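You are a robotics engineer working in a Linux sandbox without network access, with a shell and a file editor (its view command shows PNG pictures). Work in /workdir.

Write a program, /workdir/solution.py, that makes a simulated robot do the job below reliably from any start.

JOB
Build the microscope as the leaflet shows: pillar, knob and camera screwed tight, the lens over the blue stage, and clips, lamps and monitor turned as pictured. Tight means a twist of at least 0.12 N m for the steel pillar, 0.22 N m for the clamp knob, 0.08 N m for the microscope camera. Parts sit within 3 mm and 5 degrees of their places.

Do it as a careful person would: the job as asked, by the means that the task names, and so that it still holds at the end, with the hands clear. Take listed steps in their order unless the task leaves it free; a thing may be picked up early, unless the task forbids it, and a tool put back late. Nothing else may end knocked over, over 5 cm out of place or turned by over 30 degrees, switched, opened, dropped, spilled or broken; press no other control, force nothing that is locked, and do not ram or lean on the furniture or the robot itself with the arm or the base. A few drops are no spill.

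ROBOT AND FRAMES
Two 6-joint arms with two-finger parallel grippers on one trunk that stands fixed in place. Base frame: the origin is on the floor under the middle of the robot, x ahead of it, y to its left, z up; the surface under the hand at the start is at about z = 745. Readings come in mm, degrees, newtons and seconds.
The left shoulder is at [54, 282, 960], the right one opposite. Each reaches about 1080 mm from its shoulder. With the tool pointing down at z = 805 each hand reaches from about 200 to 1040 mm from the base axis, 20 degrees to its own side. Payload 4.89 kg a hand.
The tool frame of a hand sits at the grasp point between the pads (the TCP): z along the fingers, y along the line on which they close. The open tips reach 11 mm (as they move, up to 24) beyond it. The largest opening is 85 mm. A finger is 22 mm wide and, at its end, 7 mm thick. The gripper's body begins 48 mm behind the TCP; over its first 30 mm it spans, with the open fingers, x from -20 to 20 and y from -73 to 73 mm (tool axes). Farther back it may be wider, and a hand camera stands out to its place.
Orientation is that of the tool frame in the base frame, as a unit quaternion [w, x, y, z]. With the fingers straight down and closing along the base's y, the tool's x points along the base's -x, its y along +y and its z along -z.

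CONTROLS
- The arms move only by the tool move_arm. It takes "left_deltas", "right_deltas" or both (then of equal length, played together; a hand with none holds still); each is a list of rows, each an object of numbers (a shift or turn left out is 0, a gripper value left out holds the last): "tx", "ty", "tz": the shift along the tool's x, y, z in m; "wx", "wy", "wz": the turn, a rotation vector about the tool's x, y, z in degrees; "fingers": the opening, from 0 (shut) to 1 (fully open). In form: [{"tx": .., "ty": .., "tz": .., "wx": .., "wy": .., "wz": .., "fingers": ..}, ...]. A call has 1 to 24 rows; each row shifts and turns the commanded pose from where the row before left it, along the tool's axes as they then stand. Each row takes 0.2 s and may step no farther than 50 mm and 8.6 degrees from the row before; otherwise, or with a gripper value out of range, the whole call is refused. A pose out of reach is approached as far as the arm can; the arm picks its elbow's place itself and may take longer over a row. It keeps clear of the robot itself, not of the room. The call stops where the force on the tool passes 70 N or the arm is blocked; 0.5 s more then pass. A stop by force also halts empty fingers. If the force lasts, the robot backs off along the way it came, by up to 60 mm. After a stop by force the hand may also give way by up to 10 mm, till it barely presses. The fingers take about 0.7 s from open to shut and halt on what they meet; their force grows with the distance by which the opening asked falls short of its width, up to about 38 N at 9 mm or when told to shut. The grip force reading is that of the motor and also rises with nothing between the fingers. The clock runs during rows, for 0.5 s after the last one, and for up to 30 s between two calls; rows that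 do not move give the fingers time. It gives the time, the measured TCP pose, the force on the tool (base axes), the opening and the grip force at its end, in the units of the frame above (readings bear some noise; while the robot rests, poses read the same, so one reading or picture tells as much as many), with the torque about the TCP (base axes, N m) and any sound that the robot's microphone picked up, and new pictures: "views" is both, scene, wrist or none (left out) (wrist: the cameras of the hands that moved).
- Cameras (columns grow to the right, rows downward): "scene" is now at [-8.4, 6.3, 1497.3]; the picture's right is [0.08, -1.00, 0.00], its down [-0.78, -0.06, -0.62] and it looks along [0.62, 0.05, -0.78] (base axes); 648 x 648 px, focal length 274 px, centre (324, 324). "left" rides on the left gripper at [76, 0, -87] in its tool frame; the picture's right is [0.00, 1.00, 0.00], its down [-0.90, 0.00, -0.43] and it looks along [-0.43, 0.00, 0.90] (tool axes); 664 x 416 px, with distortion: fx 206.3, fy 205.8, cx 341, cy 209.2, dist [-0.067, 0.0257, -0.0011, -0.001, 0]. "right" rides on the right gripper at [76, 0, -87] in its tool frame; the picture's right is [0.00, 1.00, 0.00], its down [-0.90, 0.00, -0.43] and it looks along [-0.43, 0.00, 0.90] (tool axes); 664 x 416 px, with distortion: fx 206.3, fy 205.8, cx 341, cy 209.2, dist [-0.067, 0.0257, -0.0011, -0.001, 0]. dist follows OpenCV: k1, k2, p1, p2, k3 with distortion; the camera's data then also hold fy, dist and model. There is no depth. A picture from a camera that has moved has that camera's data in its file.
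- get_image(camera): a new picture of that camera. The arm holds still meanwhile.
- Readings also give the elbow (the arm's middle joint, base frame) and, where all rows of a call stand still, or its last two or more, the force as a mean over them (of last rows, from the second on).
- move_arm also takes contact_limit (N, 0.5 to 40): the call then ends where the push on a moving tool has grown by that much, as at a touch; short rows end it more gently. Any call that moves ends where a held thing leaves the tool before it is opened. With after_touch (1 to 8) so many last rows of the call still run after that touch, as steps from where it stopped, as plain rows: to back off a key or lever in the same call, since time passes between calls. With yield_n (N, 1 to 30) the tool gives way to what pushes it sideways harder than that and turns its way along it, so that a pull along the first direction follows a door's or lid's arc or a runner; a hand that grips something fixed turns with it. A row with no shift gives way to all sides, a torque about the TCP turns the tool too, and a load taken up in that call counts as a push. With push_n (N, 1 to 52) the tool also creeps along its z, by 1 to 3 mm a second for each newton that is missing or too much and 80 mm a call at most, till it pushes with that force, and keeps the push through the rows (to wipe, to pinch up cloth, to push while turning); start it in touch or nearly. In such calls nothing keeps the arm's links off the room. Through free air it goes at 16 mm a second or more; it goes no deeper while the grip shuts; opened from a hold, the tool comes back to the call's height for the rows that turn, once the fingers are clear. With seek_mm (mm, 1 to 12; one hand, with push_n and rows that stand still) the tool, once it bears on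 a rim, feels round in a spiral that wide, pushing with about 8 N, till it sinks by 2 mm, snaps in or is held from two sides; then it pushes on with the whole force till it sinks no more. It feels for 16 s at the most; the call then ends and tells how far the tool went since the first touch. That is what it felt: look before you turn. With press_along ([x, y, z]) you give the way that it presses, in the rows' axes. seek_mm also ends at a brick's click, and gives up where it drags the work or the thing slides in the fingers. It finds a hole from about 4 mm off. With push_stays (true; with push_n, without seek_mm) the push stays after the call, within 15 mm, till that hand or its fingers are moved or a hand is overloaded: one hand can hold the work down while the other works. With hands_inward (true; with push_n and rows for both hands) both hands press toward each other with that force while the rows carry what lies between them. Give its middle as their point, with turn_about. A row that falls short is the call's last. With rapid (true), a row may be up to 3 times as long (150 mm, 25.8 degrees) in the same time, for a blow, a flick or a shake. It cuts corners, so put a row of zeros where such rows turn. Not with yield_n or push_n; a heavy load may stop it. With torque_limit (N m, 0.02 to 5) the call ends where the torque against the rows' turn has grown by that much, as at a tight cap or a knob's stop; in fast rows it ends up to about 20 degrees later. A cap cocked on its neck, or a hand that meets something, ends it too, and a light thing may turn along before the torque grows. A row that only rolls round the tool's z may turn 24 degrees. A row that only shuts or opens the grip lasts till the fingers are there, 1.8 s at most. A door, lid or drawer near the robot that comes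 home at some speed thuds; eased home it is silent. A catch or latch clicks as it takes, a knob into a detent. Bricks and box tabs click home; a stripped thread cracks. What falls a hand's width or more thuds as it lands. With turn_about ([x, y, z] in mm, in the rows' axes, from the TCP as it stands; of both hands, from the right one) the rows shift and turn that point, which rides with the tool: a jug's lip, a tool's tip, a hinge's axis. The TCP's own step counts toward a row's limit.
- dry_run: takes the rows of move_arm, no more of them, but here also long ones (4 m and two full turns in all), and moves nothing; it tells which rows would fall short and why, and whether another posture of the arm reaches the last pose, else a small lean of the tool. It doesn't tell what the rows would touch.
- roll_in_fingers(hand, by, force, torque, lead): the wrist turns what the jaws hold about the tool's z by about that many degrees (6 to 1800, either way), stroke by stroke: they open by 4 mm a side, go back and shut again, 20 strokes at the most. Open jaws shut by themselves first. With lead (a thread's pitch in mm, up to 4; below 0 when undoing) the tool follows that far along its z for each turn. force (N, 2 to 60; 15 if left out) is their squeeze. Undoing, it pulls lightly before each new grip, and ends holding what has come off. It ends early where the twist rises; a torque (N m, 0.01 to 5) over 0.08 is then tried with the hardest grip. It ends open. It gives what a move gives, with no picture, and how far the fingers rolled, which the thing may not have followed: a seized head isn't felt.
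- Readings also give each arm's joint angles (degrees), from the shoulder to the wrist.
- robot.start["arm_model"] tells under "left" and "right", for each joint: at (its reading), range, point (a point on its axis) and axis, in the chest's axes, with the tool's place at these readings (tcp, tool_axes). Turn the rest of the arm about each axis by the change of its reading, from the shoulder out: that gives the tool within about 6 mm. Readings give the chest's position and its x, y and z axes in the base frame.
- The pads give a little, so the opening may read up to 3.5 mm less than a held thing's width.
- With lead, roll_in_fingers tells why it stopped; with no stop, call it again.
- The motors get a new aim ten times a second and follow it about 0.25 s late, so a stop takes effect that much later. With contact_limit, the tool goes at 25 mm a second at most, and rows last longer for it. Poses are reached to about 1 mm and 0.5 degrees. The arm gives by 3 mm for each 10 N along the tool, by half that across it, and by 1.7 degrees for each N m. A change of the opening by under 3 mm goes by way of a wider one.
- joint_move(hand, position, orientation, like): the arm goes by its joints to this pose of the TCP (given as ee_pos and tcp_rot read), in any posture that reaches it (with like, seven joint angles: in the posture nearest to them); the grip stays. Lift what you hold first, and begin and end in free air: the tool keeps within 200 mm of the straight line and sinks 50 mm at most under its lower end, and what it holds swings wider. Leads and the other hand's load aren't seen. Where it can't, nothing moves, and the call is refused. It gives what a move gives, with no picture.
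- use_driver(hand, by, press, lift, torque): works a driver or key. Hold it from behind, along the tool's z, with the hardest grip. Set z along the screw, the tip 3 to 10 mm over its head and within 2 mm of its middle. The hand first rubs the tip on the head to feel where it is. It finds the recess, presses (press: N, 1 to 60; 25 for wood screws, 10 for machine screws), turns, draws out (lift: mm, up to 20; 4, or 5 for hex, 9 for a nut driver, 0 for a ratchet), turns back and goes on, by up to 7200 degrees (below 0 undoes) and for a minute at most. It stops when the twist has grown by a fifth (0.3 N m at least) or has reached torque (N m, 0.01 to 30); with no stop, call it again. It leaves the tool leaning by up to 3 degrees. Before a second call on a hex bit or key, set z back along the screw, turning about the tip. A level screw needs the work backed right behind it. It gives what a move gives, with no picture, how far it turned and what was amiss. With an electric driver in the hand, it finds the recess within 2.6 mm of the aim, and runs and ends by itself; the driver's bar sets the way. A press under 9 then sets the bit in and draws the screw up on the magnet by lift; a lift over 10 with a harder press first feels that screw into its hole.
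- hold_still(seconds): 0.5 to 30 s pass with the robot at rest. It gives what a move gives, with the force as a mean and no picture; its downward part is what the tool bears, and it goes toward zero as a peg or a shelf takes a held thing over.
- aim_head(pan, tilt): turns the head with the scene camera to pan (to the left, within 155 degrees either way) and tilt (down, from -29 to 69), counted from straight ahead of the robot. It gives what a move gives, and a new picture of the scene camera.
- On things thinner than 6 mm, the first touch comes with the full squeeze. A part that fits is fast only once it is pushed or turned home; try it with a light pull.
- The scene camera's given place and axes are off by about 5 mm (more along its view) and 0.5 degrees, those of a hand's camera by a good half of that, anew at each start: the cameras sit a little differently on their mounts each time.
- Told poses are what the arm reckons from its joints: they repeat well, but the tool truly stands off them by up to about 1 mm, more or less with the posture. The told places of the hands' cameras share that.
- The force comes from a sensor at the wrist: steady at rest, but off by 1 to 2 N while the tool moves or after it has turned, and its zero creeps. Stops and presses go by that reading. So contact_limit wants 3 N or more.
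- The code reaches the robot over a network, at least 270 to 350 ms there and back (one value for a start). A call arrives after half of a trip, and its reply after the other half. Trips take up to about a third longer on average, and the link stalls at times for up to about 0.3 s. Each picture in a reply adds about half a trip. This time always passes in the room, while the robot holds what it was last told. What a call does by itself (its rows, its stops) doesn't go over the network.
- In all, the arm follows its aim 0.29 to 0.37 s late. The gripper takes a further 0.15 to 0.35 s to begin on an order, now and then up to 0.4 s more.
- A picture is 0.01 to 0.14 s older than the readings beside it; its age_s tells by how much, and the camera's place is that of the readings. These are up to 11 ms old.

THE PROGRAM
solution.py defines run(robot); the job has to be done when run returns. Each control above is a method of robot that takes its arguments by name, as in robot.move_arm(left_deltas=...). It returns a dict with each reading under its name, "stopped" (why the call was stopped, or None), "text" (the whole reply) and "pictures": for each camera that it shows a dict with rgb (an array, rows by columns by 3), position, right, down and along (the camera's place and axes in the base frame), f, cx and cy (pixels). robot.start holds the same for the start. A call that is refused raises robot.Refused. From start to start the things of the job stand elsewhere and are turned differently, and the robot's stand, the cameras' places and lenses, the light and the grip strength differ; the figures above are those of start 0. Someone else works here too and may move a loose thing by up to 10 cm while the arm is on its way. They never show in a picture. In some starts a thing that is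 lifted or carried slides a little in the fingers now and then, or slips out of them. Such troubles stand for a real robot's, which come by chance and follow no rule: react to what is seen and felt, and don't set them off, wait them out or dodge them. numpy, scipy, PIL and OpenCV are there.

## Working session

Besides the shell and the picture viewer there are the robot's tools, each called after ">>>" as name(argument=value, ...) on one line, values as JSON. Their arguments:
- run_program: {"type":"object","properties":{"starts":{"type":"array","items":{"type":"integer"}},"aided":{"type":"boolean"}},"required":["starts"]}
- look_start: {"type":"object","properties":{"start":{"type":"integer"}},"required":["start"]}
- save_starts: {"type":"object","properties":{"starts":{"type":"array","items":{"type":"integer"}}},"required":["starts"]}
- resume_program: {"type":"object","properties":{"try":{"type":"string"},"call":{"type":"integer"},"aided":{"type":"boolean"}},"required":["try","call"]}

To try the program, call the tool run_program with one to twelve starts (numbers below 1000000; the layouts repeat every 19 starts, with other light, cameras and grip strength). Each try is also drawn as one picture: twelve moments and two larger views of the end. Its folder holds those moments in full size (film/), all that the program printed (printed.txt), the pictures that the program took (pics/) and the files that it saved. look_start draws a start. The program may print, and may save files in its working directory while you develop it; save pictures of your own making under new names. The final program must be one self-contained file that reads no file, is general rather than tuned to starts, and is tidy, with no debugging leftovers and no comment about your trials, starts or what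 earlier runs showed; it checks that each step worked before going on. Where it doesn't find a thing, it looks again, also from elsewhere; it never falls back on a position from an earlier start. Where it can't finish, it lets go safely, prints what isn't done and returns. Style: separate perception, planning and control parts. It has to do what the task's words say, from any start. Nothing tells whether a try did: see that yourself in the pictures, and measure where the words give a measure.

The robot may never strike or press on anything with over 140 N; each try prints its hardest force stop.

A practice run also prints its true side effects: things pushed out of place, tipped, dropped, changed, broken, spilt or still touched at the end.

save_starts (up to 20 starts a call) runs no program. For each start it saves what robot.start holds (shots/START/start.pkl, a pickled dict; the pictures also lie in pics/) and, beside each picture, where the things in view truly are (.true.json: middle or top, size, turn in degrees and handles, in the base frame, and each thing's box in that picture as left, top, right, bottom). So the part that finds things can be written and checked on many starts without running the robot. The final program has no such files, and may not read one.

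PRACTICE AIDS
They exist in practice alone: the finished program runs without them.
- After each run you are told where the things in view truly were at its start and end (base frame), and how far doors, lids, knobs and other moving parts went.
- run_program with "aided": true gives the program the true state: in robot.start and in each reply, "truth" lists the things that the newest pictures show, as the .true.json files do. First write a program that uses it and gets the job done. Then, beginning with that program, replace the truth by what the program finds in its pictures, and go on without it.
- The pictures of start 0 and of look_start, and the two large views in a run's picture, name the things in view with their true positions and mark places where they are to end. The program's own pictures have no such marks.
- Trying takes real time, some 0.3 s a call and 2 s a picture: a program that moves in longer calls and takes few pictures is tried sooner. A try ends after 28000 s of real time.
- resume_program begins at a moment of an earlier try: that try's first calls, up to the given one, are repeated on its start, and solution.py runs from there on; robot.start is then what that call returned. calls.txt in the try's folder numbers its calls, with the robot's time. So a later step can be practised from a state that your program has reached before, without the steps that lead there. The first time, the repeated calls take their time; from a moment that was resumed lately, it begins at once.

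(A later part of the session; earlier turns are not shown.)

```bash
cd /workdir && wc -l src/*.py && ls dev runs | head -120
```

```text
   297 src/a_geometry.py
   209 src/b_kit.py
   215 src/c_fit.py
   177 src/d_search.py
   389 src/e_world.py
    73 src/f_kinematics.py
   110 src/g_paths.py
   232 src/h_holds.py
   159 src/i_arm.py
   171 src/j_lookout.py
   336 src/k_fitter.py
   167 src/l_job.py
  2535 total
dev:
R.py
S.py
__pycache__
ba.py
bad.py
calls.py
data.py
dump_hand.py
e1.py
e2.py
e3.py
ed.py
exp.py
fake.py
find_all.sh
hooks.py
ld.py
lib0.py
meas.py
mont.py
plan_all.sh
rec.py
replay.py
resume.txt
t_base.py
t_find.py
t_hand.py
t_plan.py
t_plan2.py
t_rests.py
t_seat.py
t_survey.py
t_swivel.py
tb.py
vw.py
why.py
wrap.py
xl.py
yaws.py

runs:
002_start1
003_start0
004_start0
005_start0
006_start0
007_start0
008_start0
009_start0
010_start0
011_start20
011_start21
011_start22
011_start23
011_start24
011_start25
011_start26
011_start27
011_start28
012_start19
012_start29
012_start30
012_start31
012_start32
012_start33
012_start34
012_start35
012_start36
012_start37
013_start0
014_start46
014_start50
014_start52
015_start38
015_start39
015_start40
015_start41
015_start42
015_start43
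015_start44
015_start45
016_start47
016_start48
016_start49
016_start51
016_start53
016_start54
016_start55
016_start56
017_start49
018_start49
019_start57
019_start58
019_start62
019_start65
019_start69
019_start71
019_start73
019_start75
```

```bash
cd /workdir && cat src/j_*.py
```

```text
# ======================================================================================
# Control: moving about and looking
# ======================================================================================

REST_HEIGHT, SURVEY_HEIGHT = TABLE_HEIGHT + 300, TABLE_HEIGHT + 215
LIKELY = 0.33       # the least likeness of a part seen from near by


class Lookout:
    """Moves the arms about the table, one at a time, and keeps the world up to date with what their cameras see."""

    def __init__(self, robot):
        self.robot, self.head = robot, Camera()
        self.arms = [Arm(robot, side) for side in ("left", "right")]
        self.world = World(View(robot.start["pictures"]["scene"], self.head))
        self.head_place = np.array(robot.start["pictures"]["scene"]["position"])
        self.active = None

    def table_place(self, arm, ahead, outward):
        x, y, _ = self.world.table.pose[:3, 3]
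        return max(x + ahead, 380), y + outward * np.sign(arm.kinematics.foot[1])

    def rest_pose(self, arm):
        return pointing_down((*self.table_place(arm, -150, 390), REST_HEIGHT))

    def arm_cost(self, arm, place):
        return side_cost(self.world, arm, place) + 0.3 * (arm is not self.active)

    def arm_for(self, place):
        return min(self.arms, key=lambda arm: self.arm_cost(arm, place) - 9 * bool(arm.load))

    def space(self, arm, without=None):
        """The free space for an arm while the other one rests."""
        bodies = [thing for thing in self.world.things if thing not in (arm.load, without)]
        bodies += [Body(other.hand.shape, self.rest_pose(other)) for other in self.arms if other is not arm]
        return Space(arm.kinematics, self.world.table, bodies)

    def use(self, arm):
        """Sends the arm that was at work to its rest, unless it is this one."""
        if self.active not in (arm, None):
            self.go(self.active, [self.rest_pose(self.active)])
        self.active = arm

    def go(self, arm, goals):
        """Takes the tool to the first of the goals to which there is a clear path."""
        self.use(arm)
        space = self.space(arm)
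        for goal in itertools.islice(goals, 8):
            if corners := space.path(arm.aimed, goal, arm.carried):
                arm.haven = None
                arm.travel(corners)
                arm.haven = goal
                return
        raise Mishap("there is no clear path")

    def look(self, arm):
        view = arm.picture(self.world.floors)
        if arm.load:
            view.load = arm.load.at(arm.load.pose)
        return view

    def look_down(self, arm, place, yaw, height=SURVEY_HEIGHT):
        """A view from above a place, higher up if the assembly or the load is tall."""
        top = max(thing.skin()[:, 2].max() for thing in self.world.assembly)
        pose = pointing_down((*place[:2], max(height, top + 40 + arm.carried[:, 2].max())), yaw)
        self.go(arm, [shift(-0.5 * rise, 0, rise) @ pose for rise in range(0, 160, 30)])
        return self.look(arm)

    def sweep(self, arm, yaw=0.0):
        """Views of the arm's half of the table, from the outside in."""
        places = (-160, 390), (70, 390), (70, 130), (-160, 130)
        return [self.look_down(arm, self.table_place(arm, *place), yaw) for place in places]

    def views_of_base(self, arm):
        return [self.look_down(arm, self.world.base.middle, yaw, SURVEY_HEIGHT - 30) for yaw in (-100, 0, 100)]

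    def overview(self):
        self.use(None)
        sight = self.world.table.pose[:3, 3] - self.head_place
        reply = self.robot.aim_head(pan=heading(sight), tilt=angle_between(sight, Z) - 90)
        return View(reply["pictures"]["scene"], self.head)

    def wake(self):
        for arm in self.arms:
            arm.travel([shift(z=max(0, REST_HEIGHT - arm.pose[2, 3])) @ arm.pose, self.rest_pose(arm)])

    def survey(self):
        """Finds everything on the table. The first survey also learns how the hands' cameras sit."""
        world, views = self.world, []
        world.read_overview(self.overview())
        for arm in self.arms[::-1]:
            own = self.sweep(arm) + self.views_of_base(arm)
            if not views:
                world.locate_base(own[-3:])
            if arm.camera.table_colour is None:
                learn_table_colour(own)
                seen_at = calibrate(own[-4:], world.base)
                if not views:
                    world.base.pose = shift(z=TABLE_HEIGHT - seen_at[2, 3]) @ seen_at
                arm.camera.bias = shift(*(world.base.pose - seen_at)[:3, 3])
            world.track(world.base, own[-3:])
            views += own
        for thing in [world.table] + world.all_of(LEAFLET, *HOLDERS):
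            world.sharpen(thing, views)
        self.search(views)

    def views_of(self, thing, count):
        """Close views of a thing from different sides."""
        arm, views = self.arm_for(thing.middle), []
        for _ in range(count):
            eyes = [view.eye for view in views]
            self.go(arm, viewpoints(self.space(arm), arm.carried, thing, self.world.screens(thing), eyes, arm.aimed))
            views.append(self.look(arm))
        return views

    def examine(self, thing):
        """Looks closely at a loose part and refits it. Gives the views."""
        views = self.views_of(thing, 2)
        self.world.recognise(thing, views)
        return views

    def take_stock(self, views, refuted):
        """Finds missing parts in the views and checks the doubtful ones from near by; those views are added."""
        for _ in range(3):
            count = len(refuted)
            for thing in self.world.take_stock(views, refuted):
                if thing.score < CERTAIN:
                    guess = replace(thing, score=0)
                    views += self.examine(thing)
                    if thing.score < LIKELY:
                        self.world.things.remove(thing)
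                        refuted += [guess, thing]
            if len(refuted) == count:
                break

    def further_views(self, near):
        """Sets of new views: round a place, then all over the table and from other sides."""
        if near is not None:
            low, high = self.world.table_area()
            centre = np.clip(near[:2], low[:2] + 130, high[:2] - 130)
            yield [self.look_down(self.arm_for(near), centre, yaw) for yaw in (-80, 80)]
        for yaw in (0, 70, -70)[near is None:]:
            for arm in sorted(self.arms, key=lambda arm: arm is not self.active):
                yield self.sweep(arm, yaw)

    def search(self, views, near=None, refuted=()):
        """Looks for the missing parts till all are found. In the end, the best of the doubtful finds have to do."""
        world, refuted, more = self.world, list(refuted), self.further_views(near)
        for new in itertools.chain([[]] * (near is None and bool(views)), more):
            views = list(views)[-14:] + new
            self.take_stock(views, refuted)
            if not world.missing():
                return
        for thing in sorted(refuted, key=lambda thing: -thing.score):
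            if thing.score > POSSIBLE and thing.kind in world.missing():
                world.things.append(thing)

    def lose(self, things, views=(), refuted=()):
        """Forgets where these parts were and searches for them."""
        self.world.things = [thing for thing in self.world.things if thing not in things]
        self.search(views, things[0].middle, refuted)

    def make_sure_of_base(self):
        """To be called when the base has been tracked: if the views did not show it, it is looked for anew."""
        if self.world.base.score < LIKELY:
            views = self.views_of_base(self.active)
            self.world.locate_base(views)
            self.world.track(self.world.base, views)
            raise Mishap("the base was not where it had been seen")
```

```bash
cd /workdir && cat src/e_*.py
```

```text
# ======================================================================================
# Perception: what stands where
# ======================================================================================

FLOOR_PLAY = np.array([16, 16, 0.001, 0.001, 0.001, 20])
LEVEL_PLAY = np.array([8, 8, 0.3, 0.01, 0.01, 15])
FREE_PLAY = np.array([8, 8, 6, 25, 25, 20])
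BASE_PLAY = np.array([6, 6, 0.3, 0.001, 0.001, 4])
KEPT_PLAY = np.diag([0.2, 0.1, 0.03, 0.1, 0.3, 4])
SWINGS = np.diag([0, 0, 0, 0, 10, 12])[4:]
WIDE_SEARCH = (7, 5, 4, 3, 2, 1.5)
WIDEST_SEARCH = (14, 10) + WIDE_SEARCH
POSSIBLE, CERTAIN = 0.22, 0.42      # scores of a thing's likeness


@dataclass(eq=False)
class Thing(Body):
    kind: Kind = None
    slot: Slot = None       # where it is built in
    score: float = 0.0      # how well the last views of it agreed with its pose
    proven: bool = False    # whether it has been seen on its seat
    tight: bool = False
    set_downs: int = 0
    mishaps: int = 0

    def at(self, pose):
        return Body(self.shape, pose)

    def seated_play(self, rise, yaw):
        aside, tilt = self.kind.play
        return np.array([aside, aside, rise, tilt, tilt, yaw * bool(self.kind.period)])


def thing_of(kind, pose):
    return Thing(kind.shape, pose, kind)


def canonical(kind, pose):
    """Among the poses that look the same, the one whose z and y axes point most nearly up."""
    if kind.reversible and pose[2, 2] < 0:
        pose = pose @ turn(180 * X, kind.shape.middle * Z)
    if abs(pose[2, 2]) < 0.999:
        pose = pose @ kind.spin_near(heading(pose[2, :2]) - 90)
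    return pose


def rocked(body):
    """The body's pose, tipped either way about its two level main axes so that its ends move by a finger's width."""
    spread = (body.skin() - body.middle) * [1, 1, 0]
    return [turn(sign * axis * min(25, 550 / np.abs(np.cross(axis, spread)).max()), body.middle) @ body.pose
            for axis in np.linalg.eigh(spread.T @ spread)[1].T[1:] for sign in (-1, 1)]


def visible_share(body, view, others):
    return view.sees(carry(body.pose, thinned(body.shape.skin, 23)), others).mean()


def best_views(body, views, others, count=4):
    near = sorted(views, key=lambda view: norm(view.eye - body.middle))[:3 * count]
    worth = {view: (visible_share(body, view, others) / max(norm(view.eye - body.middle), 170)) ** 2 for view in near}
    best = sorted(near, key=worth.get, reverse=True)[:count]
    return [view for view in best if worth[view] >= 0.12 * worth[best[0]]]


def colour_at(view, colour, points, others):
    """How well those of the points that the view sees show a colour, from 0 to 1."""
    return sample(colours_of(view)[colour], view.project(points)[None])[0][view.sees(points, others)] / 255


def colour_match(body, views, others):
    """How well the visible parts of a body show their colours."""
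    matches = []
    for solid, skin in zip(body.shape.solids, body.shape.skins):
        if solid.colour:
            points = thinned(skin, 24)
            points = carry(body.pose, points + 2.5 * unit(skin.mean(0) - points))
            match = np.concatenate([colour_at(view, solid.colour, points, others) for view in views] + [[0.4] * 2]).mean()
            matches.append(max(match, 0.3 if solid.colour == "steel" else 0.05))
    return float(np.exp(np.log(matches).mean()))


def resemblance(kind, body, views, others):
    return agreement(body, views, others) / kind.clarity * np.sqrt(colour_match(body, views, others))


def screen_faces_backward(monitor, views, others):
    """Whether the side of the monitor that should be its dark screen looks like its white back."""
    vote = 0.0
    for view in views:
        side = unit(view.eye - monitor.middle) @ monitor.pose[:3, 1]
        face = [(x, 8.5 * np.sign(side), z) for x in range(-40, 41, 10) for z in (72, 84, 96)]
        vote += side * abs(side) * (colour_at(view, "white", carry(monitor.pose, face), others) - 0.2).sum()
    return vote < 0


class World:
    """The table in its corner of the room, and the things on it."""

    def __init__(self, overview):
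        learn_table_colour([overview])
        rough = candidates(TABLE, Evidence([overview], (100, -900), (1250, 900), 8), [0], 1)[0][1]
        pose = fit(Body(TABLE.shape, rough), [overview], FLOOR_PLAY).pose
        self.table = thing_of(TABLE, frame(pose[:3, 0] * np.sign(pose[0, 0]), Z, [*pose[:2, 3], TABLE_HEIGHT]))
        self.things = [thing_of(BASE, self.table.pose)]

    def all_of(self, *kinds):
        return [thing for thing in self.things if thing.kind in kinds]

    @property
    def base(self):
        return self.all_of(BASE)[0]

    @property
    def boards(self):
        return self.all_of(*HOLDERS)

    @property
    def floors(self):
        return [self.table] + self.all_of(BASE, *HOLDERS)

    @property
    def assembly(self):
        return [self.base] + [thing for thing in self.things if thing.slot]

    @property
    def loose_parts(self):
        return [thing for thing in self.things if thing.kind.grips and not thing.slot]

    def loose(self, kind):
        return [thing for thing in self.loose_parts if thing.kind is kind]

    def missing(self):
        """The kinds of the parts whose places are not known."""
        kinds = [slot.kind for slot in LEAFLET_STEPS]
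        return [kind for kind in SEARCH_ORDER for _ in range(kinds.count(kind) - len(self.all_of(kind)))]

    def built_in(self, slot):
        return next((thing for thing in self.things if thing.slot is slot), None)

    def seat(self, slot):
        """Where a slot's part belongs, given where its host is."""
        host = self.all_of(slot.host)[0].pose
        return (host if slot.host.period else frame(self.base.pose[:3, 0], Z, host[:3, 3])) @ slot.seat

    def around(self, thing, reach=160):
        return [other for other in self.things
                if other is not thing and norm(other.middle - thing.middle) < reach + other.shape.reach]

    def screens(self, thing):
        """The things that may hide this one."""
        return [other for other in self.around(thing) if other.kind not in HOLDERS]

    def table_area(self):
        skin = self.table.skin()
        return skin.min(0) - 30, skin.max(0) + 10

    def floor_heights(self, points, grown=0.0):
        """The height of the table, board, rail or base under each point."""
        heights = np.full(len(points), TABLE_HEIGHT)
        for floor in self.floors:
            for solid in (solid for solid in floor.shape.solids if isinstance(solid, Block)):
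                pose = floor.pose @ solid.pose
                over = (np.abs(carry(inverse(pose), points)[:, :2]) < solid.half[:2] + grown).all(1)
                heights[over] = np.maximum(heights[over], pose[2, 3] + solid.half[2])
        return heights

    def laid_flat(self, kind, pose):
        """The nearest pose in which the part lies flat on what is under it."""
        pose = canonical(kind, pose)
        rest = max(kind.rests, key=lambda r: r[2, :3] @ pose[2, :3])
        pose = swing(pose[:3, :3] @ rest[2, :3], Z, carry(pose, kind.shape.middle)) @ pose
        skin = carry(pose, kind.shape.skin)
        return shift(z=-(skin[:, 2] - self.floor_heights(skin, -1.5)).min()) @ pose

    def likeness(self, thing, pose, views, others):
        """How much the views look like this part at this pose; nothing if another thing is already there."""
        body, core = thing.at(pose), carry(pose, thing.shape.core)
        if any(np.mean(other.distance(core) < 0) > 0.25 for other in self.around(thing)):
            return 0.0
        shown = min(1, sum(visible_share(body, view, others) for view in views) / min(len(views) * 0.6, 1.5))
        return np.sqrt(shown) * resemblance(thing.kind, body, views, others)

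    def may_lean(self, thing, others):
        skin = thing.skin()
        return np.ptp(self.floor_heights(skin, 4)) > 2 or any(other.distance(skin).min() < 3 for other in others)

    def recognise(self, thing, views):
        """Fits a loose part where it is thought to be, and scores it. It lies flat unless the views show it to lean."""
        kind, others = thing.kind, self.screens(thing)
        views = best_views(thing, views, others)

        def fits_from(pose):
            level = fit(thing.at(pose), views, LEVEL_PLAY, others, searches=WIDE_SEARCH[:2])
            free = fit(level, views, FREE_PLAY, others, searches=WIDE_SEARCH[1:])
            flat = fit(thing.at(self.laid_flat(kind, free.pose)), views, LEVEL_PLAY, others, searches=WIDE_SEARCH[2:])
            leans = np.ptp((free.skin() - flat.skin())[:, 2]) > 7 and self.may_lean(flat, others)
            doubts = (flat, 0), (free, 0.03 if leans else 0.12)
            return [(self.likeness(thing, body.pose, views, others) - doubt + 0.02 * (body.pose[2, 2] > 0.7), body.pose)
                    for body, doubt in doubts]

        def improve(starts):
            before = thing.score
            for score, pose in itertools.chain(*[fits_from(start) for start in starts]):
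                if score > thing.score:
                    thing.score, thing.pose = score, canonical(kind, pose)
            return thing.score > before + 0.02

        thing.score = 0.0
        improve([thing.pose])
        for _ in range(3):
            starts = [thing.pose @ twin for twin in kind.twins] + (rocked(thing) if self.may_lean(thing, others) else [])
            if thing.score < 0.8 * POSSIBLE or not improve(starts):
                break
        if kind is MONITOR and screen_faces_backward(thing, views, others):
            thing.pose = thing.pose @ turn(180 * Z)
        return thing

    def guesses(self, kind, evidence):
        """Rough poses for a part: on its peg, on the table or what lies on it, and fallen on the built-in focus arm."""
        for board in self.boards:
            if HOLDERS[board.kind][0] is kind:
                yield from (board.pose @ turn(angle * Z) @ HOLDERS[board.kind][1] for angle in (0, 180))
        ranked = candidates(kind, evidence, (0, 10, 19), 10)
        yield from (pose for rough, pose in ranked if rough > 0.5 * ranked[0][0])
        for perch in (thing for thing in self.all_of(FOCUS_ARM) if thing.slot):
            aloft = Evidence(evidence.views, perch.middle - 110, perch.middle + 110, 2.5, self.carried_by(perch)[1:])
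            yield from (pose for _, pose in candidates(kind, aloft, [perch.middle[2] + 4 - TABLE_HEIGHT], 3))

    def find(self, kind, evidence, refuted):
        """The likeliest part of this kind among what the evidence leaves unexplained, or None."""
        tried = []
        for pose in self.guesses(kind, evidence):
            tried.append(self.recognise(thing_of(kind, pose), evidence.views))
            if any(guess.kind is kind and norm(guess.middle - tried[-1].middle) < 12 for guess in refuted):
                tried[-1].score *= 0.6
            if tried[-1].score > CERTAIN + 0.05:
                break
        return max((thing for thing in tried if thing.score > POSSIBLE), key=lambda thing: thing.score, default=None)

    def take_stock(self, views, refuted=()):
        """Adds those of the missing parts that the views seem to show, and gives them."""
        found, evidence = [], None
        for kind in self.missing():
            if evidence is None or found and kind in (PILLAR, KNOB, CLIP):
                known = [Body(t.shape.fittings, t.pose) if t in self.floors else t for t in self.things]
                evidence = Evidence(views, *self.table_area(), 2.5, known)
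            thing = self.find(kind, evidence, refuted)
            if thing:
                self.things.append(thing)
                found.append(thing)
                self.turn_board_to(thing)
        return found

    def turn_board_to(self, thing):
        """A board looks alike both ways round, but for the part that stands on its peg."""
        for board in self.boards:
            kind, peg = HOLDERS[board.kind]
            turned = board.pose @ turn(180 * Z)
            if kind is thing.kind and gap(turned @ peg, thing.pose)[0] < gap(board.pose @ peg, thing.pose)[0]:
                board.pose = turned

    def read_overview(self, view):
        """Forgets the loose parts, and roughly places leaflet, base and boards by a picture of the head's camera."""
        evidence = Evidence([view], *self.table_area(), 5)
        leaflet, base = (fit(Body(kind.shape.slab, candidates(kind, evidence, [0], 1)[0][1]), [view], FLOOR_PLAY)
                         for kind in (LEAFLET, BASE))
        self.things = [thing_of(LEAFLET, leaflet.pose), *self.assembly]
        if len(self.assembly) == 1:
            self.base.pose = base.pose
        for _, pose in candidates(PEG_BOARD, evidence, [0], 12):
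            if len(self.boards) < len(HOLDERS) and all(gap(pose, board.pose)[0] > 220 for board in self.boards):
                self.things.append(thing_of(PEG_BOARD, pose))

    def sharpen(self, thing, views):
        """Tells by nearer views just where a large thing is and, of a board, which one it is."""
        views = views if thing is self.table else best_views(thing, views, ())
        fits = {kind: fit(Body(kind.shape.slab, thing.pose), views, FLOOR_PLAY, searches=WIDEST_SEARCH)
                for kind in (HOLDERS if thing.kind in HOLDERS else [thing.kind])}
        thing.kind = max(fits, key=lambda kind: agreement(fits[kind], views))
        thing.shape = thing.kind.shape
        self.move(thing, fits[thing.kind].pose)

    def locate_base(self, views):
        """Finds the base within a hand's width of where it was thought to be, by its outline and then by its pins."""
        base, play, poses = self.base, np.array([3, 3, 2, 0.01, 0.01, 1]), []
        starts = [shift(x, y) @ turn(yaw * Z, base.middle) @ base.pose
                  for x, y in itertools.product(range(-90, 91, 30), repeat=2) for yaw in (0, 90) if np.hypot(x, y) < 100]
        slabs = [fit(Body(base.shape.slab, pose), views, FLOOR_PLAY, searches=WIDEST_SEARCH) for pose in starts]
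        for slab in sorted(slabs, key=lambda body: -agreement(body, views, slack=2.5)):
            if len(poses) < 30 and all(max(gap(slab.pose, pose)) > 3 for pose in poses):
                poses += [slab.pose, turn(180 * Z, slab.middle) @ slab.pose]

        def likeness(pose):
            self.move(base, pose)
            bodies = [Body(base.shape.fittings, pose), Body(base.shape.slab, pose), *self.assembly[1:]]
            return sum(agreement(fit(body, views, play), views) for body in bodies)

        self.move(base, max(poses, key=likeness))

    def carried_by(self, host):
        """A part of the assembly with all that is built on it."""
        return [host] + [rider for thing in self.things if thing.slot and thing.slot.host is host.kind
                         for rider in self.carried_by(thing)]

    def move(self, host, pose):
        motion = pose @ inverse(host.pose)
        for thing in self.carried_by(host):
            thing.pose = motion @ thing.pose

    def confirm(self, thing, views):
        """Refits a loose part without turning it over, and scores it by the newest view."""
        others = self.screens(thing)
        play = LEVEL_PLAY * [1, 1, 1, 1, 1, bool(thing.kind.period) or abs(thing.pose[2, 2]) < 0.9]
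        thing.pose = fit(thing, views, play, others).pose
        shown = visible_share(thing, views[-1], others) > 0.4
        thing.score = agreement(thing, views[-1:] if shown else views, others, slack=1.8) / thing.kind.clarity

    def track(self, thing, views):
        """Refits a part of the assembly, and before it those that it stands on."""
        if thing.slot:
            self.track(self.all_of(thing.slot.host)[0], views)
        group = self.carried_by(thing)
        others = [other for other in self.screens(thing) if other not in group]
        play, searches = (thing.seated_play(0.1, 3), (4, 3, 2, 1.5)) if thing.slot else (BASE_PLAY, WIDE_SEARCH)
        self.move(thing, motion_to_fit(group, views, play, others, thing.pose, searches) @ thing.pose)
        thing.score = agreement(thing, views, self.screens(thing)) / thing.kind.clarity

    def track_seated(self, thing, views):
        """Fits a part that should be on its seat, but may be turned, stand too high or lie askew."""
        others, group = self.screens(thing), self.carried_by(thing)
        host = self.all_of(thing.slot.host)[0]
        on_host = inverse(host.pose) @ thing.pose
        self.things = [other for other in self.things if other not in group]
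        self.track(host, views)
        self.things += group
        starts = [host.pose @ on_host @ turn(yaw * Z) for yaw in ((0, -20, 20, -40, 40) if thing.kind.period else (0,))]
        fits = [fit(thing.at(pose), views, thing.seated_play(0.8, 12), others, pose, WIDE_SEARCH) for pose in starts]
        seated = max(fits, key=lambda body: agreement(body, views, others))
        beside = [shift(*carry(turn(bearing * Z), (6, 0, 2))) @ starts[0] for bearing in range(0, 360, 60)]
        beside *= bool(agreement(seated, views, others) < CERTAIN + 0.15)
        askew = [fit(thing.at(pose), views, FREE_PLAY / 3, others, searches=WIDE_SEARCH) for pose in [seated.pose] + beside]
        best = max([seated] + askew, key=lambda body: agreement(body, views, others) + 0.12 * (body is seated))
        thing.score = resemblance(thing.kind, best, views, others)
        self.move(thing, best.pose)

    def gone_from(self, view):
        """The loose parts that this view would show plainly if they were still in their places."""
        gone = []
        for thing in self.loose_parts:
            others = self.screens(thing)
            if 90 < norm(thing.middle - view.eye) < 330 and visible_share(thing, view, others) > 0.85:
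                if agreement(fit(thing, [view], LEVEL_PLAY / 4, others), [view], others) < POSSIBLE * thing.kind.clarity:
                    gone.append(thing)
        return gone


def pose_in_hand(load, grip, view):
    """Where a held part is: just where it was gripped, unless the view shows that it slid. Sets its score.

    One view hardly tells distance, so only slides downward and across the line of sight are tried.
    """
    axis, end, hand = load.pose[:3, :3] @ grip.axis, carry(load.pose, grip.a), view.hand.pose
    pinch = end + axis * np.clip((carry(hand, 12 * Z) - end) @ axis, 0, grip.length)
    axes = frame(np.cross(hand[:3, 1], axis), axis, pinch)
    down, across = (np.r_[5 * unit(way @ axes[:3, :3] * [1, 0, 1]), ORIGIN]
                    for way in (-Z, np.cross(pinch - view.eye, hand[:3, 1])))
    kept, swings = (KEPT_PLAY, SWINGS) if load.kind.period else (KEPT_PLAY[:-1], SWINGS[:-1])

    def slid(step, way):
        start = load.at(axes @ twist(step) @ inverse(axes) @ load.pose)
        return fit(start, [view], np.vstack([kept, swings, way]), axes=axes, searches=WIDE_SEARCH)

    def merit(body):
        moved = carry(body.pose @ inverse(load.pose), pinch) - pinch
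        swung = angle_between(body.pose[:3, :3] @ grip.axis, axis)
        oddness = 0.025 * norm(moved * [1, 1, 0.2 if moved[2] < 0 else 1]) + 0.012 * swung
        return agreement(body, [view]) - min(oddness, 0.15)

    best = fit(load, [view], kept, axes=axes, searches=(3, 2, 1.5))
    for scales in ((0.1, 1, -1), (2, -2, 3, -3, 4.5, -4.5)):
        tried = [slid(scale * step, way) for scale in scales
                 for step, way in ((down, down), (across, across), *((spin, across) for spin in swings))]
        best = max([best] + tried, key=lambda body: merit(body) + 0.04 * (body is best))
        load.score = agreement(best, [view]) / load.kind.clarity
        if load.score > CERTAIN:
            break
    return best.pose
```

```bash
cd /workdir && cat src/k_*.py src/l_*.py
```

```text
# ======================================================================================
# Control: handling the parts
# ======================================================================================

HOVER = 16          # height of a part over its host before it goes on
SHALLOW = 2.6       # the finger tips feel for the floor before they take a part that is no deeper between them
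REGRIP_COST = 5.5   # a dearer way to the seat is worse than setting the part down and taking it anew


class Fitter:
    """Takes parts, puts them on their seats, turns them and screws them tight."""

    def __init__(self, lookout):
        self.lookout, self.world = lookout, lookout.world
        self.spoilt = []    # arms and tool poses with which a grip went wrong
        self.swivels = 0

    def spaces(self, thing, place=None):
        place = thing.middle if place is None else place
        return {arm: (self.lookout.space(arm, thing), self.lookout.arm_cost(arm, place)) for arm in self.lookout.arms}

    def workable(self, plans, thing, hover):
        """The first of the plans for which there are clear paths that the arm can follow, or None."""
        failed = self.spoilt[-3:]
        for plan in plans:
            if len(failed) > 25:
                break
            hold, arm = plan.hold, plan.arm
            take, leave = plan.take.pose @ hold.tool, plan.leave.pose @ hold.tool
            if any(other is arm and sum(gap(pose, bad)) < 12 for other, bad in failed for pose in (take, leave)):
                continue
            space, back = self.lookout.space(arm, thing), shift(z=-standoff(hold, thing.shape))
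            loaded = np.vstack([hand_balls(hold.width), balls(carry(inverse(hold.tool), thing.shape.skin), 0)])
            if not (space.way_out(take @ back, hand_balls(plan.take.opening), 3)
                    and (not hover or space.way_out(shift(z=3) @ take, loaded, 3)) and self.in_reach(arm, take, back)):
                failed.append((arm, take))
            elif not (space.way_out(leave @ back, hand_balls(plan.leave.opening), 3)
                      and (not hover or space.way_out(shift(z=hover) @ leave, loaded, 3))
                      and self.in_reach(arm, leave, back)):
                failed.append((arm, leave))
            else:
                return plan
        return None

    def in_reach(self, arm, tool, back):
        self.lookout.use(arm)
        return arm.can_reach([shift(z=60) @ tool @ back, tool @ back, tool, shift(z=100) @ tool])

    def ways_to_seat(self, thing, slot, pose, limit):
        """Plans for taking a part from this pose straight to its seat."""
        lying = replace(thing, pose=pose)
        return transfers(lying, fitting_holds(lying, self.world), self.spaces(thing, lying.middle),
                         seat_goals(self.world, thing, slot), limit)

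    def ways_down(self, thing, pose, goals_for, limit=np.inf):
        """Plans for taking a part from this pose to a free place."""
        lying = replace(thing, pose=pose)
        holds = holds_of(lying, thing.kind.grips, self.world)
        return transfers(lying, holds, self.spaces(thing, lying.middle), goals_for, limit)

    def way_aside(self, thing, slot):
        """A plan for setting a part down, if possible so that it can next be stood upright or taken to its seat."""
        world, kind, verdicts = self.world, thing.kind, {}
        anyhow, upright = rest_goals(world, thing), rest_goals(world, thing, [(0.0, UPRIGHT)])

        def leads_on(plan):
            pose = world.laid_flat(kind, plan.leave.pose)
            key = tuple(np.round(4 * pose[:3, 1 if kind.period else 2:]).ravel())
            if key not in verdicts and len(verdicts) < 40:
                sequels = [self.ways_to_seat(thing, slot, pose, REGRIP_COST - 0.5)]
                sequels += [self.ways_down(thing, pose, upright)] * (kind.stands and bool(abs(pose[2, 2]) < 0.5))
                verdicts[key] = any(self.workable(itertools.islice(plans, 10), thing, HOVER) for plans in sequels)
            return verdicts.get(key)

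        righting = self.ways_down(thing, thing.pose, upright, REGRIP_COST + 3 * thing.set_downs)
        first, second = itertools.tee(self.ways_down(thing, thing.pose, anyhow))
        choices = [righting] * (kind.stands and bool(thing.pose[2, 2] < 0.9))
        choices += [filter(leads_on, itertools.islice(first, 600)), second]
        return next(filter(None, (self.workable(plans, thing, HOVER) for plans in choices)), None)

    def bring(self, thing, slot):
        """Takes a loose part to its slot, or else to a place where it can be gripped better."""
        kind, views = thing.kind, self.study(thing)

        def to_seat(limit):
            return self.workable(self.ways_to_seat(thing, slot, thing.pose, limit), thing, kind.entry + HOVER)

        plan = to_seat(REGRIP_COST + 3 * thing.set_downs)
        aside = not plan and self.way_aside(thing, slot)
        plan = plan or aside or to_seat(4 * REGRIP_COST)
        if not plan:
            raise Mishap(f"there is no way to take the {kind.name}")
        self.pick(plan, thing, views)
        if aside:
            self.set_down(plan)
        else:
            self.put_on(plan, slot)

    def make_room(self, thing):
        """Sets aside the nearest part that crowds this one, and tells whether there was one."""
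        distances = {other: other.distance(thing.skin()).min() for other in self.world.loose_parts
                     if other is not thing and other.kind is not MONITOR}
        for other in sorted((other for other in distances if distances[other] < 45), key=distances.get):
            views = self.study(other)
            if plan := self.workable(self.ways_down(other, other.pose, rest_goals(self.world, other)), other, HOVER):
                self.pick(plan, other, views)
                self.set_down(plan)
                return True
        return False

    def way_on(self, arm, goals_for, hover):
        """A plan for the part that is in the hand, or None."""
        space, hold = self.lookout.space(arm), arm.hold
        for _, goal in sorted(goals_for(arm, hold), key=lambda option: option[0] + tilt_cost(option[1] @ hold.tool)):
            leave = np.isfinite(tilt_cost(goal @ hold.tool)) and station(space, arm.load.at(goal), hold)
            if leave and space.way_out(shift(z=hover) @ goal @ hold.tool, arm.carried, 3):
                return Transfer(arm, hold, leave=leave)
        return None

    def unload(self, arm, slot=None):
        """Goes on with a part that is still in the hand after a mishap: to its slot, or else to a free place."""
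        thing, world = arm.load, self.world
        if plan := slot and self.way_on(arm, seat_goals(world, thing, slot), thing.kind.entry + HOVER):
            self.put_on(plan, slot)
        elif plan := self.way_on(arm, rest_goals(world, thing), HOVER):
            self.set_down(plan)
        else:
            lowest = carry(arm.pose, arm.carried[:, :3])[:, 2].min()
            goal = shift(*free_spots(world, thing)[0][1] - [*thing.middle[:2], lowest]) @ thing.pose
            self.set_down(Transfer(arm, arm.hold, leave=Station(goal, arm.hold.width + 12, 0)))

    def study(self, thing):
        """Looks closely at a loose part before it is handled. Gives the views."""
        before = thing.score
        views = self.lookout.examine(thing)
        self.expect(thing, views, before)
        return views

    def expect(self, thing, views, before):
        """Makes sure that a part, which had this score before, and its neighbours are still in their places."""
        gone = [thing] * bool(thing.score < np.clip(0.7 * before, POSSIBLE, LIKELY))
        gone += [other for other in self.world.gone_from(views[-1]) if other is not thing]
        if gone:
            self.lookout.lose(gone, views[-1:])
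            raise Mishap(f"the {gone[0].kind.name} was not where it had been seen")

    def approach(self, plan, thing):
        """Brings the open fingers before a part, and gives the view from there."""
        self.lookout.use(plan.arm)
        tool = thing.pose @ plan.hold.tool @ shift(z=-standoff(plan.hold, thing.shape))
        plan.arm.set_fingers(plan.take.opening)
        self.lookout.go(plan.arm, [tool])
        return self.lookout.look(plan.arm)

    def reach_round(self, plan, thing):
        """Slides the open fingers round a part."""
        arm, tool = plan.arm, thing.pose @ plan.hold.tool
        arm.travel([tool @ shift(z=6 - standoff(plan.hold, thing.shape))], 8)
        if not (arm.creep(tool @ shift(z=-12), 3) and arm.creep(tool, 1.5, 4)):
            if gap(arm.pose, tool)[0] > 2.5:
                self.spoilt.append((arm, tool))
                raise Mishap(f"the fingers met something on their way round the {thing.kind.name}")
            arm.follow([shift(z=1) @ arm.aimed])

    def close_on(self, plan, thing):
        if not plan.arm.pinch(plan.hold.width):
            self.spoilt.append((plan.arm, thing.pose @ plan.hold.tool))
            plan.arm.set_fingers(plan.take.opening)
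            raise Mishap(f"the fingers did not close on the {thing.kind.name} as they should")

    def pick(self, plan, thing, views):
        arm, planned, before = plan.arm, thing.pose, thing.score
        views = [view for view in views if view.camera is arm.camera] + [self.approach(plan, thing)]
        self.world.confirm(thing, views)
        self.expect(thing, views, before)
        if max(gap(planned, thing.pose)) > 5:
            raise Mishap(f"the {thing.kind.name} lies otherwise than it seemed")
        self.reach_round(plan, thing)
        tips = carry(thing.pose @ plan.hold.tool, tip_reach(plan.hold.width) * Z)
        if thing.skin()[:, 2].max() - tips[2] < SHALLOW:
            arm.set_fingers(plan.hold.width + 5)
            arm.creep(shift(z=-4) @ arm.aimed, 0.4, 3)
        grip = arm.pose
        self.close_on(plan, thing)
        off = inverse(thing.pose @ plan.hold.tool) @ grip
        arm.load, arm.hold = thing, replace(plan.hold, tool=plan.hold.tool @ shift(off[0, 3], 0, off[2, 3]))
        space = self.lookout.space(arm)
        rise = 24 if space.is_clear([grip, shift(z=120) @ grip], arm.carried, 3, leaving=True) else 3
        arm.haven = shift(z=rise) @ arm.aimed
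        arm.travel([arm.haven], 4)

    def look_with_load(self, arm, goal):
        """Takes a view and finds in it how the load lies in the fingers, which has to suit the goal."""
        view, load = self.lookout.look(arm), arm.load
        view.load, expected = None, load.pose
        load.pose = pose_in_hand(load, arm.hold.grip, view)
        arm.hold = replace(arm.hold, tool=inverse(load.pose) @ arm.pose)
        view.load = load.at(load.pose)
        if max(gap(expected, load.pose)) > 5 and not station(self.lookout.space(arm), load.at(goal), arm.hold):
            raise Mishap(f"the {load.kind.name} slid in the fingers")
        return view

    def let_go(self, plan, thing):
        arm, arm.load = plan.arm, None
        arm.set_fingers(plan.hold.width - 2, plan.hold.width + 3, plan.leave.opening)
        arm.travel([arm.aimed @ shift(z=-standoff(plan.hold, thing.shape))], 8)

    def set_down(self, plan):
        arm, thing, goal = plan.arm, plan.arm.load, plan.leave.pose
        self.lookout.go(arm, [shift(z=HOVER) @ goal @ arm.hold.tool])
        self.look_with_load(arm, goal)
        arm.travel([shift(z=8) @ goal @ arm.hold.tool], 5)
        arm.creep(shift(z=-3) @ goal @ arm.hold.tool, 0.8, 3.5)
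        self.let_go(plan, thing)
        thing.pose, thing.set_downs = self.world.laid_flat(thing.kind, goal), thing.set_downs + 1

    def put_on(self, plan, slot):
        arm, thing, world, kind = plan.arm, plan.arm.load, self.world, slot.kind
        on_seat = inverse(shift(z=kind.proud) @ world.seat(slot)) @ plan.leave.pose
        host = world.all_of(slot.host)[0]

        def tool_at(height):
            return shift(z=height) @ world.seat(slot) @ on_seat @ arm.hold.tool

        self.lookout.go(arm, [tool_at(kind.entry + HOVER + rise) for rise in (30, 0)])
        for height in (HOVER, 5):
            world.track(host, [self.look_with_load(arm, plan.leave.pose)])
            self.lookout.make_sure_of_base()
            arm.travel([tool_at(kind.entry + height)], 8)
        height = self.lower(arm, kind, tool_at(0))
        thing.slot = slot
        self.let_go(plan, thing)
        thing.pose = shift(z=height if kind.thread else 0) @ canonical(kind, world.seat(slot) @ on_seat)

    def lower(self, arm, kind, seated):
        """Pushes the load gently down to its seat, feeling for the hole if it catches. Gives the height that is left."""
        def height():
            return arm.pose[2, 3] - seated[2, 3]

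        def down_to(level, step):
            drop = arm.aimed[2, 3] - seated[2, 3] - level
            return drop < 0.5 or arm.creep(shift(z=-drop) @ arm.aimed, step)

        home, start = kind.proud + np.clip((kind.entry - kind.proud) / 2, 1.8, 3), arm.aimed
        for _ in range(4):
            stages = [(max(kind.entry - 19, kind.proud - 1.5), 1), (kind.proud + 8, 3), (kind.proud - 1.5, 1)]
            if all(down_to(*stage) for stage in stages) or height() < home:
                return height()
            caught = height()
            arm.seek(8)
            if height() < min(home, caught - 1):
                return height()
            if height() > max(caught - 1, kind.entry - 2):
                arm.travel([shift(z=4) @ arm.aimed, start], 2)
        raise Mishap(f"the {kind.name} does not go down to its seat")

    def inspect(self, thing, count):
        """Looks at a built-in part and refits it."""
        views = self.lookout.views_of(thing, count)
        self.world.track_seated(thing, views)
        self.lookout.make_sure_of_base()
        return views

    def swivel(self, thing, angle, views):
        """Turns a part on its pin, by the whole angle or as far as one hold allows."""
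        kind = thing.kind
        clamped = kind is FOCUS_ARM and len(self.world.carried_by(thing)) > 1
        shares = (1, 0.7, 0.5, 0.3) if abs(angle) > 30 else (1,)
        goals = [(3 * (1 - share), thing.pose @ turn(share * angle * Z)) for share in shares]

        def turned(plan):
            return angle * shares[[goal is plan.leave.pose for _, goal in goals].index(True)]

        def sweeps(plan):
            tools = [pose @ plan.hold.tool for pose in [thing.pose] + arc(thing.pose, turned(plan), 8)]
            return can_sweep(self.lookout.space(plan.arm, thing), tools, hand_balls(plan.hold.width))

        holds = holds_of(thing, LEVER_GRIPS if clamped else kind.grips[:2 if kind is LAMP else 1], self.world)
        plans = transfers(thing, holds, self.spaces(thing), lambda arm, hold: goals)
        plan = self.workable(filter(sweeps, plans), thing, 0)
        if not plan:
            raise Mishap(f"there is no way to turn the {kind.name}")
        self.grip_seated(plan, thing, views)
        self.close_on(plan, thing)
        held = inverse(thing.pose) @ plan.arm.aimed
        poses = arc(thing.pose, turned(plan), 0.5 if clamped else 4)
        plan.arm.follow([pose @ held for pose in poses])
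        self.world.move(thing, poses[-1])
        self.swivels += 1
        self.let_go(plan, thing)

    def grip_seated(self, plan, thing, views):
        views = [view for view in views if view.camera is plan.arm.camera] + [self.approach(plan, thing)]
        self.world.track(thing, views)
        self.lookout.make_sure_of_base()
        self.reach_round(plan, thing)

    def screw(self, thing, views, jammed=False):
        """Screws a part down till it takes its thread's torque; one that jammed on the way is undone a little first."""
        kind, thread = thing.kind, thing.kind.thread

        def stay(arm, hold):
            return [(abs(arm.kinematics.roll_of(thing.pose @ hold.tool) - 60) / 60, thing.pose)]

        holds = [hold for hold in holds_of(thing, kind.grips, self.world) if hold.lean < 1]
        plan = self.workable(transfers(thing, holds, self.spaces(thing), stay), thing, 0)
        if not plan:
            raise Mishap(f"there is no way to screw the {kind.name}")
        arm = plan.arm
        self.grip_seated(plan, thing, views)
        seat = self.world.seat(thing.slot)
        arm.travel([frame(thing.pose[:3, 0], Z, [*seat[:2, 3], thing.pose[2, 3]]) @ plan.hold.tool], 3)
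        if jammed:
            arm.roll(-360, replace(thread, torque=3 * thread.torque))
        calls = int(np.ceil(kind.proud / thread.pitch / 2)) + (0 if thread.press else 2)
        tight = any(arm.roll(720, thread) and arm.roll(45, thread) for _ in range(calls))
        if thread.press and not tight:
            tight = self.bear_down_and_twist(plan, thread.press) > thread.torque
        arm.travel([arm.aimed @ shift(z=-standoff(plan.hold, thing.shape))], 8)
        self.world.move(thing, frame(arm.pose[:3, 0], Z, seat[:3, 3]) if kind.period else seat)
        thing.tight = tight
        if not tight:
            raise Mishap(f"the {kind.name} did not come tight")

    @staticmethod
    def bear_down_and_twist(plan, force):
        """Tightens a square part whose host would turn along if it were not pressed down. Gives the twist that it took."""
        arm, clear_of_corners = plan.arm, 1.6 * plan.hold.width
        arm.set_fingers(clear_of_corners)
        if arm.kinematics.roll_of(arm.pose) < -60:
            arm.travel([arm.aimed @ turn(-90 * Z)])
        twist = arm.press_and_twist(force) if arm.pinch(plan.hold.width) else arm.torque[2]
        arm.set_fingers(clear_of_corners)
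        return twist - arm.torque[2]


# ======================================================================================
# The job
# ======================================================================================

ATTEMPTS = 16       # actions spent on one step of the leaflet before it is given up
SEAT_SLACK, TILT_SLACK = 2.2, 4.5
MISTURNED = "is not turned as pictured"


def work_order():
    """The leaflet's steps, with a second look at earlier ones wherever the work since may have disturbed them."""
    for count, slot in enumerate(LEAFLET_STEPS):
        if slot.kind is PILLAR:
            yield from (step for step in LEAFLET_STEPS[:count - 1] if step.slack)
        yield slot
        if slot.kind in (KNOB, CAMERA):
            yield from (step for step in LEAFLET_STEPS if step.kind is FOCUS_ARM)


class Job:
    """Works through the leaflet, and looks at each step's result before it goes on."""

    def __init__(self, robot):
        self.robot = robot
        self.lookout = Lookout(robot)
        self.world, self.fitter = self.lookout.world, Fitter(self.lookout)

    def misturn(self, thing):
        """The angle by which a built-in part still has to be turned, if that is more than its slot allows."""
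        angle = heading((inverse(thing.pose) @ self.world.seat(thing.slot))[:2, 0])
        return angle if thing.slot.slack and abs(angle) > thing.slot.slack else 0.0

    def sits_well(self, thing, proud=0.0):
        """Whether a part stands upright on its seat, or at most so much above it."""
        off = thing.pose[:3, 3] - self.world.seat(thing.slot)[:3, 3]
        upright = angle_between(thing.pose[:3, 2], Z) < TILT_SLACK + proud
        return upright and max(norm(off[:2]), off[2] - proud) < SEAT_SLACK

    def fault(self, slot):
        thing = self.world.built_in(slot)
        if thing is None:
            return "is not in its place"
        if slot.kind.thread and not thing.tight:
            return "is not tight"
        return MISTURNED if self.misturn(thing) else None

    def fetch(self, slot):
        """Brings a part for the slot. After repeated mishaps it clears the part's surroundings, or searches anew."""
        for _ in range(2):
            if not self.world.loose(slot.kind):
                self.lookout.survey()
        parts = self.world.loose(slot.kind)
        if not parts:
            raise Impasse(f"no {slot.kind.name} is to be seen")
        thing = max(parts, key=lambda part: (-part.mishaps, part.set_downs, part.score))
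        thing.mishaps += 1
        if thing.mishaps % 4:
            self.fitter.bring(thing, slot)
            thing.mishaps = 0
        elif not self.fitter.make_room(thing):
            self.lookout.lose([thing], refuted=[thing])

    def check(self, thing):
        """Looks whether a part sits on its seat; if not, it counts as loose again. Gives the views."""
        kind = thing.kind
        for count in (2, 3):
            views = self.fitter.inspect(thing, count)
            seen = thing.score > (POSSIBLE / 2 if thing.proven else POSSIBLE)
            if seen and self.sits_well(thing, kind.proud * bool(kind.thread and not thing.tight)):
                thing.proven = True
                return views
        thing.proven = False
        if thing.score > POSSIBLE and thing.tight:
            thing.tight = False
            self.fitter.screw(thing, views, jammed=True)
        elif thing.score > POSSIBLE and len(self.world.carried_by(thing)) == 1:
            thing.slot = None
        else:
            self.lookout.lose(self.world.carried_by(thing), views)
        raise Mishap(f"the {kind.name} was not on its seat")

    def advance(self, slot):
        """Does the next thing that a step of the leaflet needs, and tells whether the step was already done."""
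        thing, arm = self.world.built_in(slot), self.lookout.active
        if arm and arm.load:
            arm.load.mishaps += 1
            self.fitter.unload(arm, slot if arm.load.kind is slot.kind and arm.load.mishaps % 5 else None)
        elif thing is None:
            self.fetch(slot)
        else:
            views = self.check(thing)
            if slot.kind.thread and not thing.tight:
                self.fitter.screw(thing, views)
            elif self.misturn(thing):
                self.fitter.swivel(thing, self.misturn(thing), views)
            else:
                return True
        return False

    def recover(self, mishap, slot):
        """Takes the working hand back into free air, and looks for what it has lost."""
        arm, fallen = self.lookout.active, None
        if isinstance(mishap, Slip):
            fallen, arm.load = arm.load, None
            arm.set_fingers(arm.hold.width + 8)
        if arm:
            arm.travel([shift(z=30) @ arm.aimed if arm.haven is None else arm.haven], 8)
        if fallen:
            seat = self.world.seat(slot)
            if fallen.kind is slot.kind and norm((canonical(fallen.kind, fallen.pose) - seat)[:2, 3]) < 4:
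                fallen.slot, fallen.pose = slot, frame(fallen.pose[:3, 0], Z, seat[:3, 3] + fallen.kind.proud * Z)
            else:
                self.lookout.lose([fallen])

    def complete(self, slot, attempts=ATTEMPTS):
        """Works on a step till it is seen to be done, and tells whether it is."""
        trouble = None
        for _ in range(attempts):
            try:
                if trouble:
                    mishap, trouble = trouble, None
                    self.recover(mishap, slot)
                if self.advance(slot):
                    return True
            except (Mishap, self.robot.Refused) as mishap:
                print(f"Mishap: {mishap}.")
                trouble = mishap
            if isinstance(trouble, Impasse):
                break
        return False

    def true_up(self):
        """Goes over the parts that have to point a certain way, till none of them needs another touch."""
        for _ in range(3):
            swivels = self.fitter.swivels
            for slot in (slot for slot in LEAFLET_STEPS if slot.slack):
                self.complete(slot, ATTEMPTS // 3)
            if self.fitter.swivels == swivels:
                break

    def withdraw(self):
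        """Sets down what is still in a hand, and takes the hand away from the work."""
        arm = self.lookout.active
        for _ in range(3):
            try:
                if arm and arm.load:
                    self.fitter.unload(arm)
                return self.lookout.use(None)
            except (Mishap, self.robot.Refused) as mishap:
                print(f"Mishap: {mishap}.")
                arm.load = None if isinstance(mishap, Slip) else arm.load

    def do(self):
        self.lookout.wake()
        if all(self.complete(slot) or self.fault(slot) == MISTURNED for slot in work_order()):
            self.true_up()
        self.withdraw()
        for slot in LEAFLET_STEPS:
            if self.fault(slot):
                print(f"Not done: the {slot.kind.name} {self.fault(slot)}.")


def run(robot):
    cv2.setNumThreads(1)
    Job(robot).do()
```

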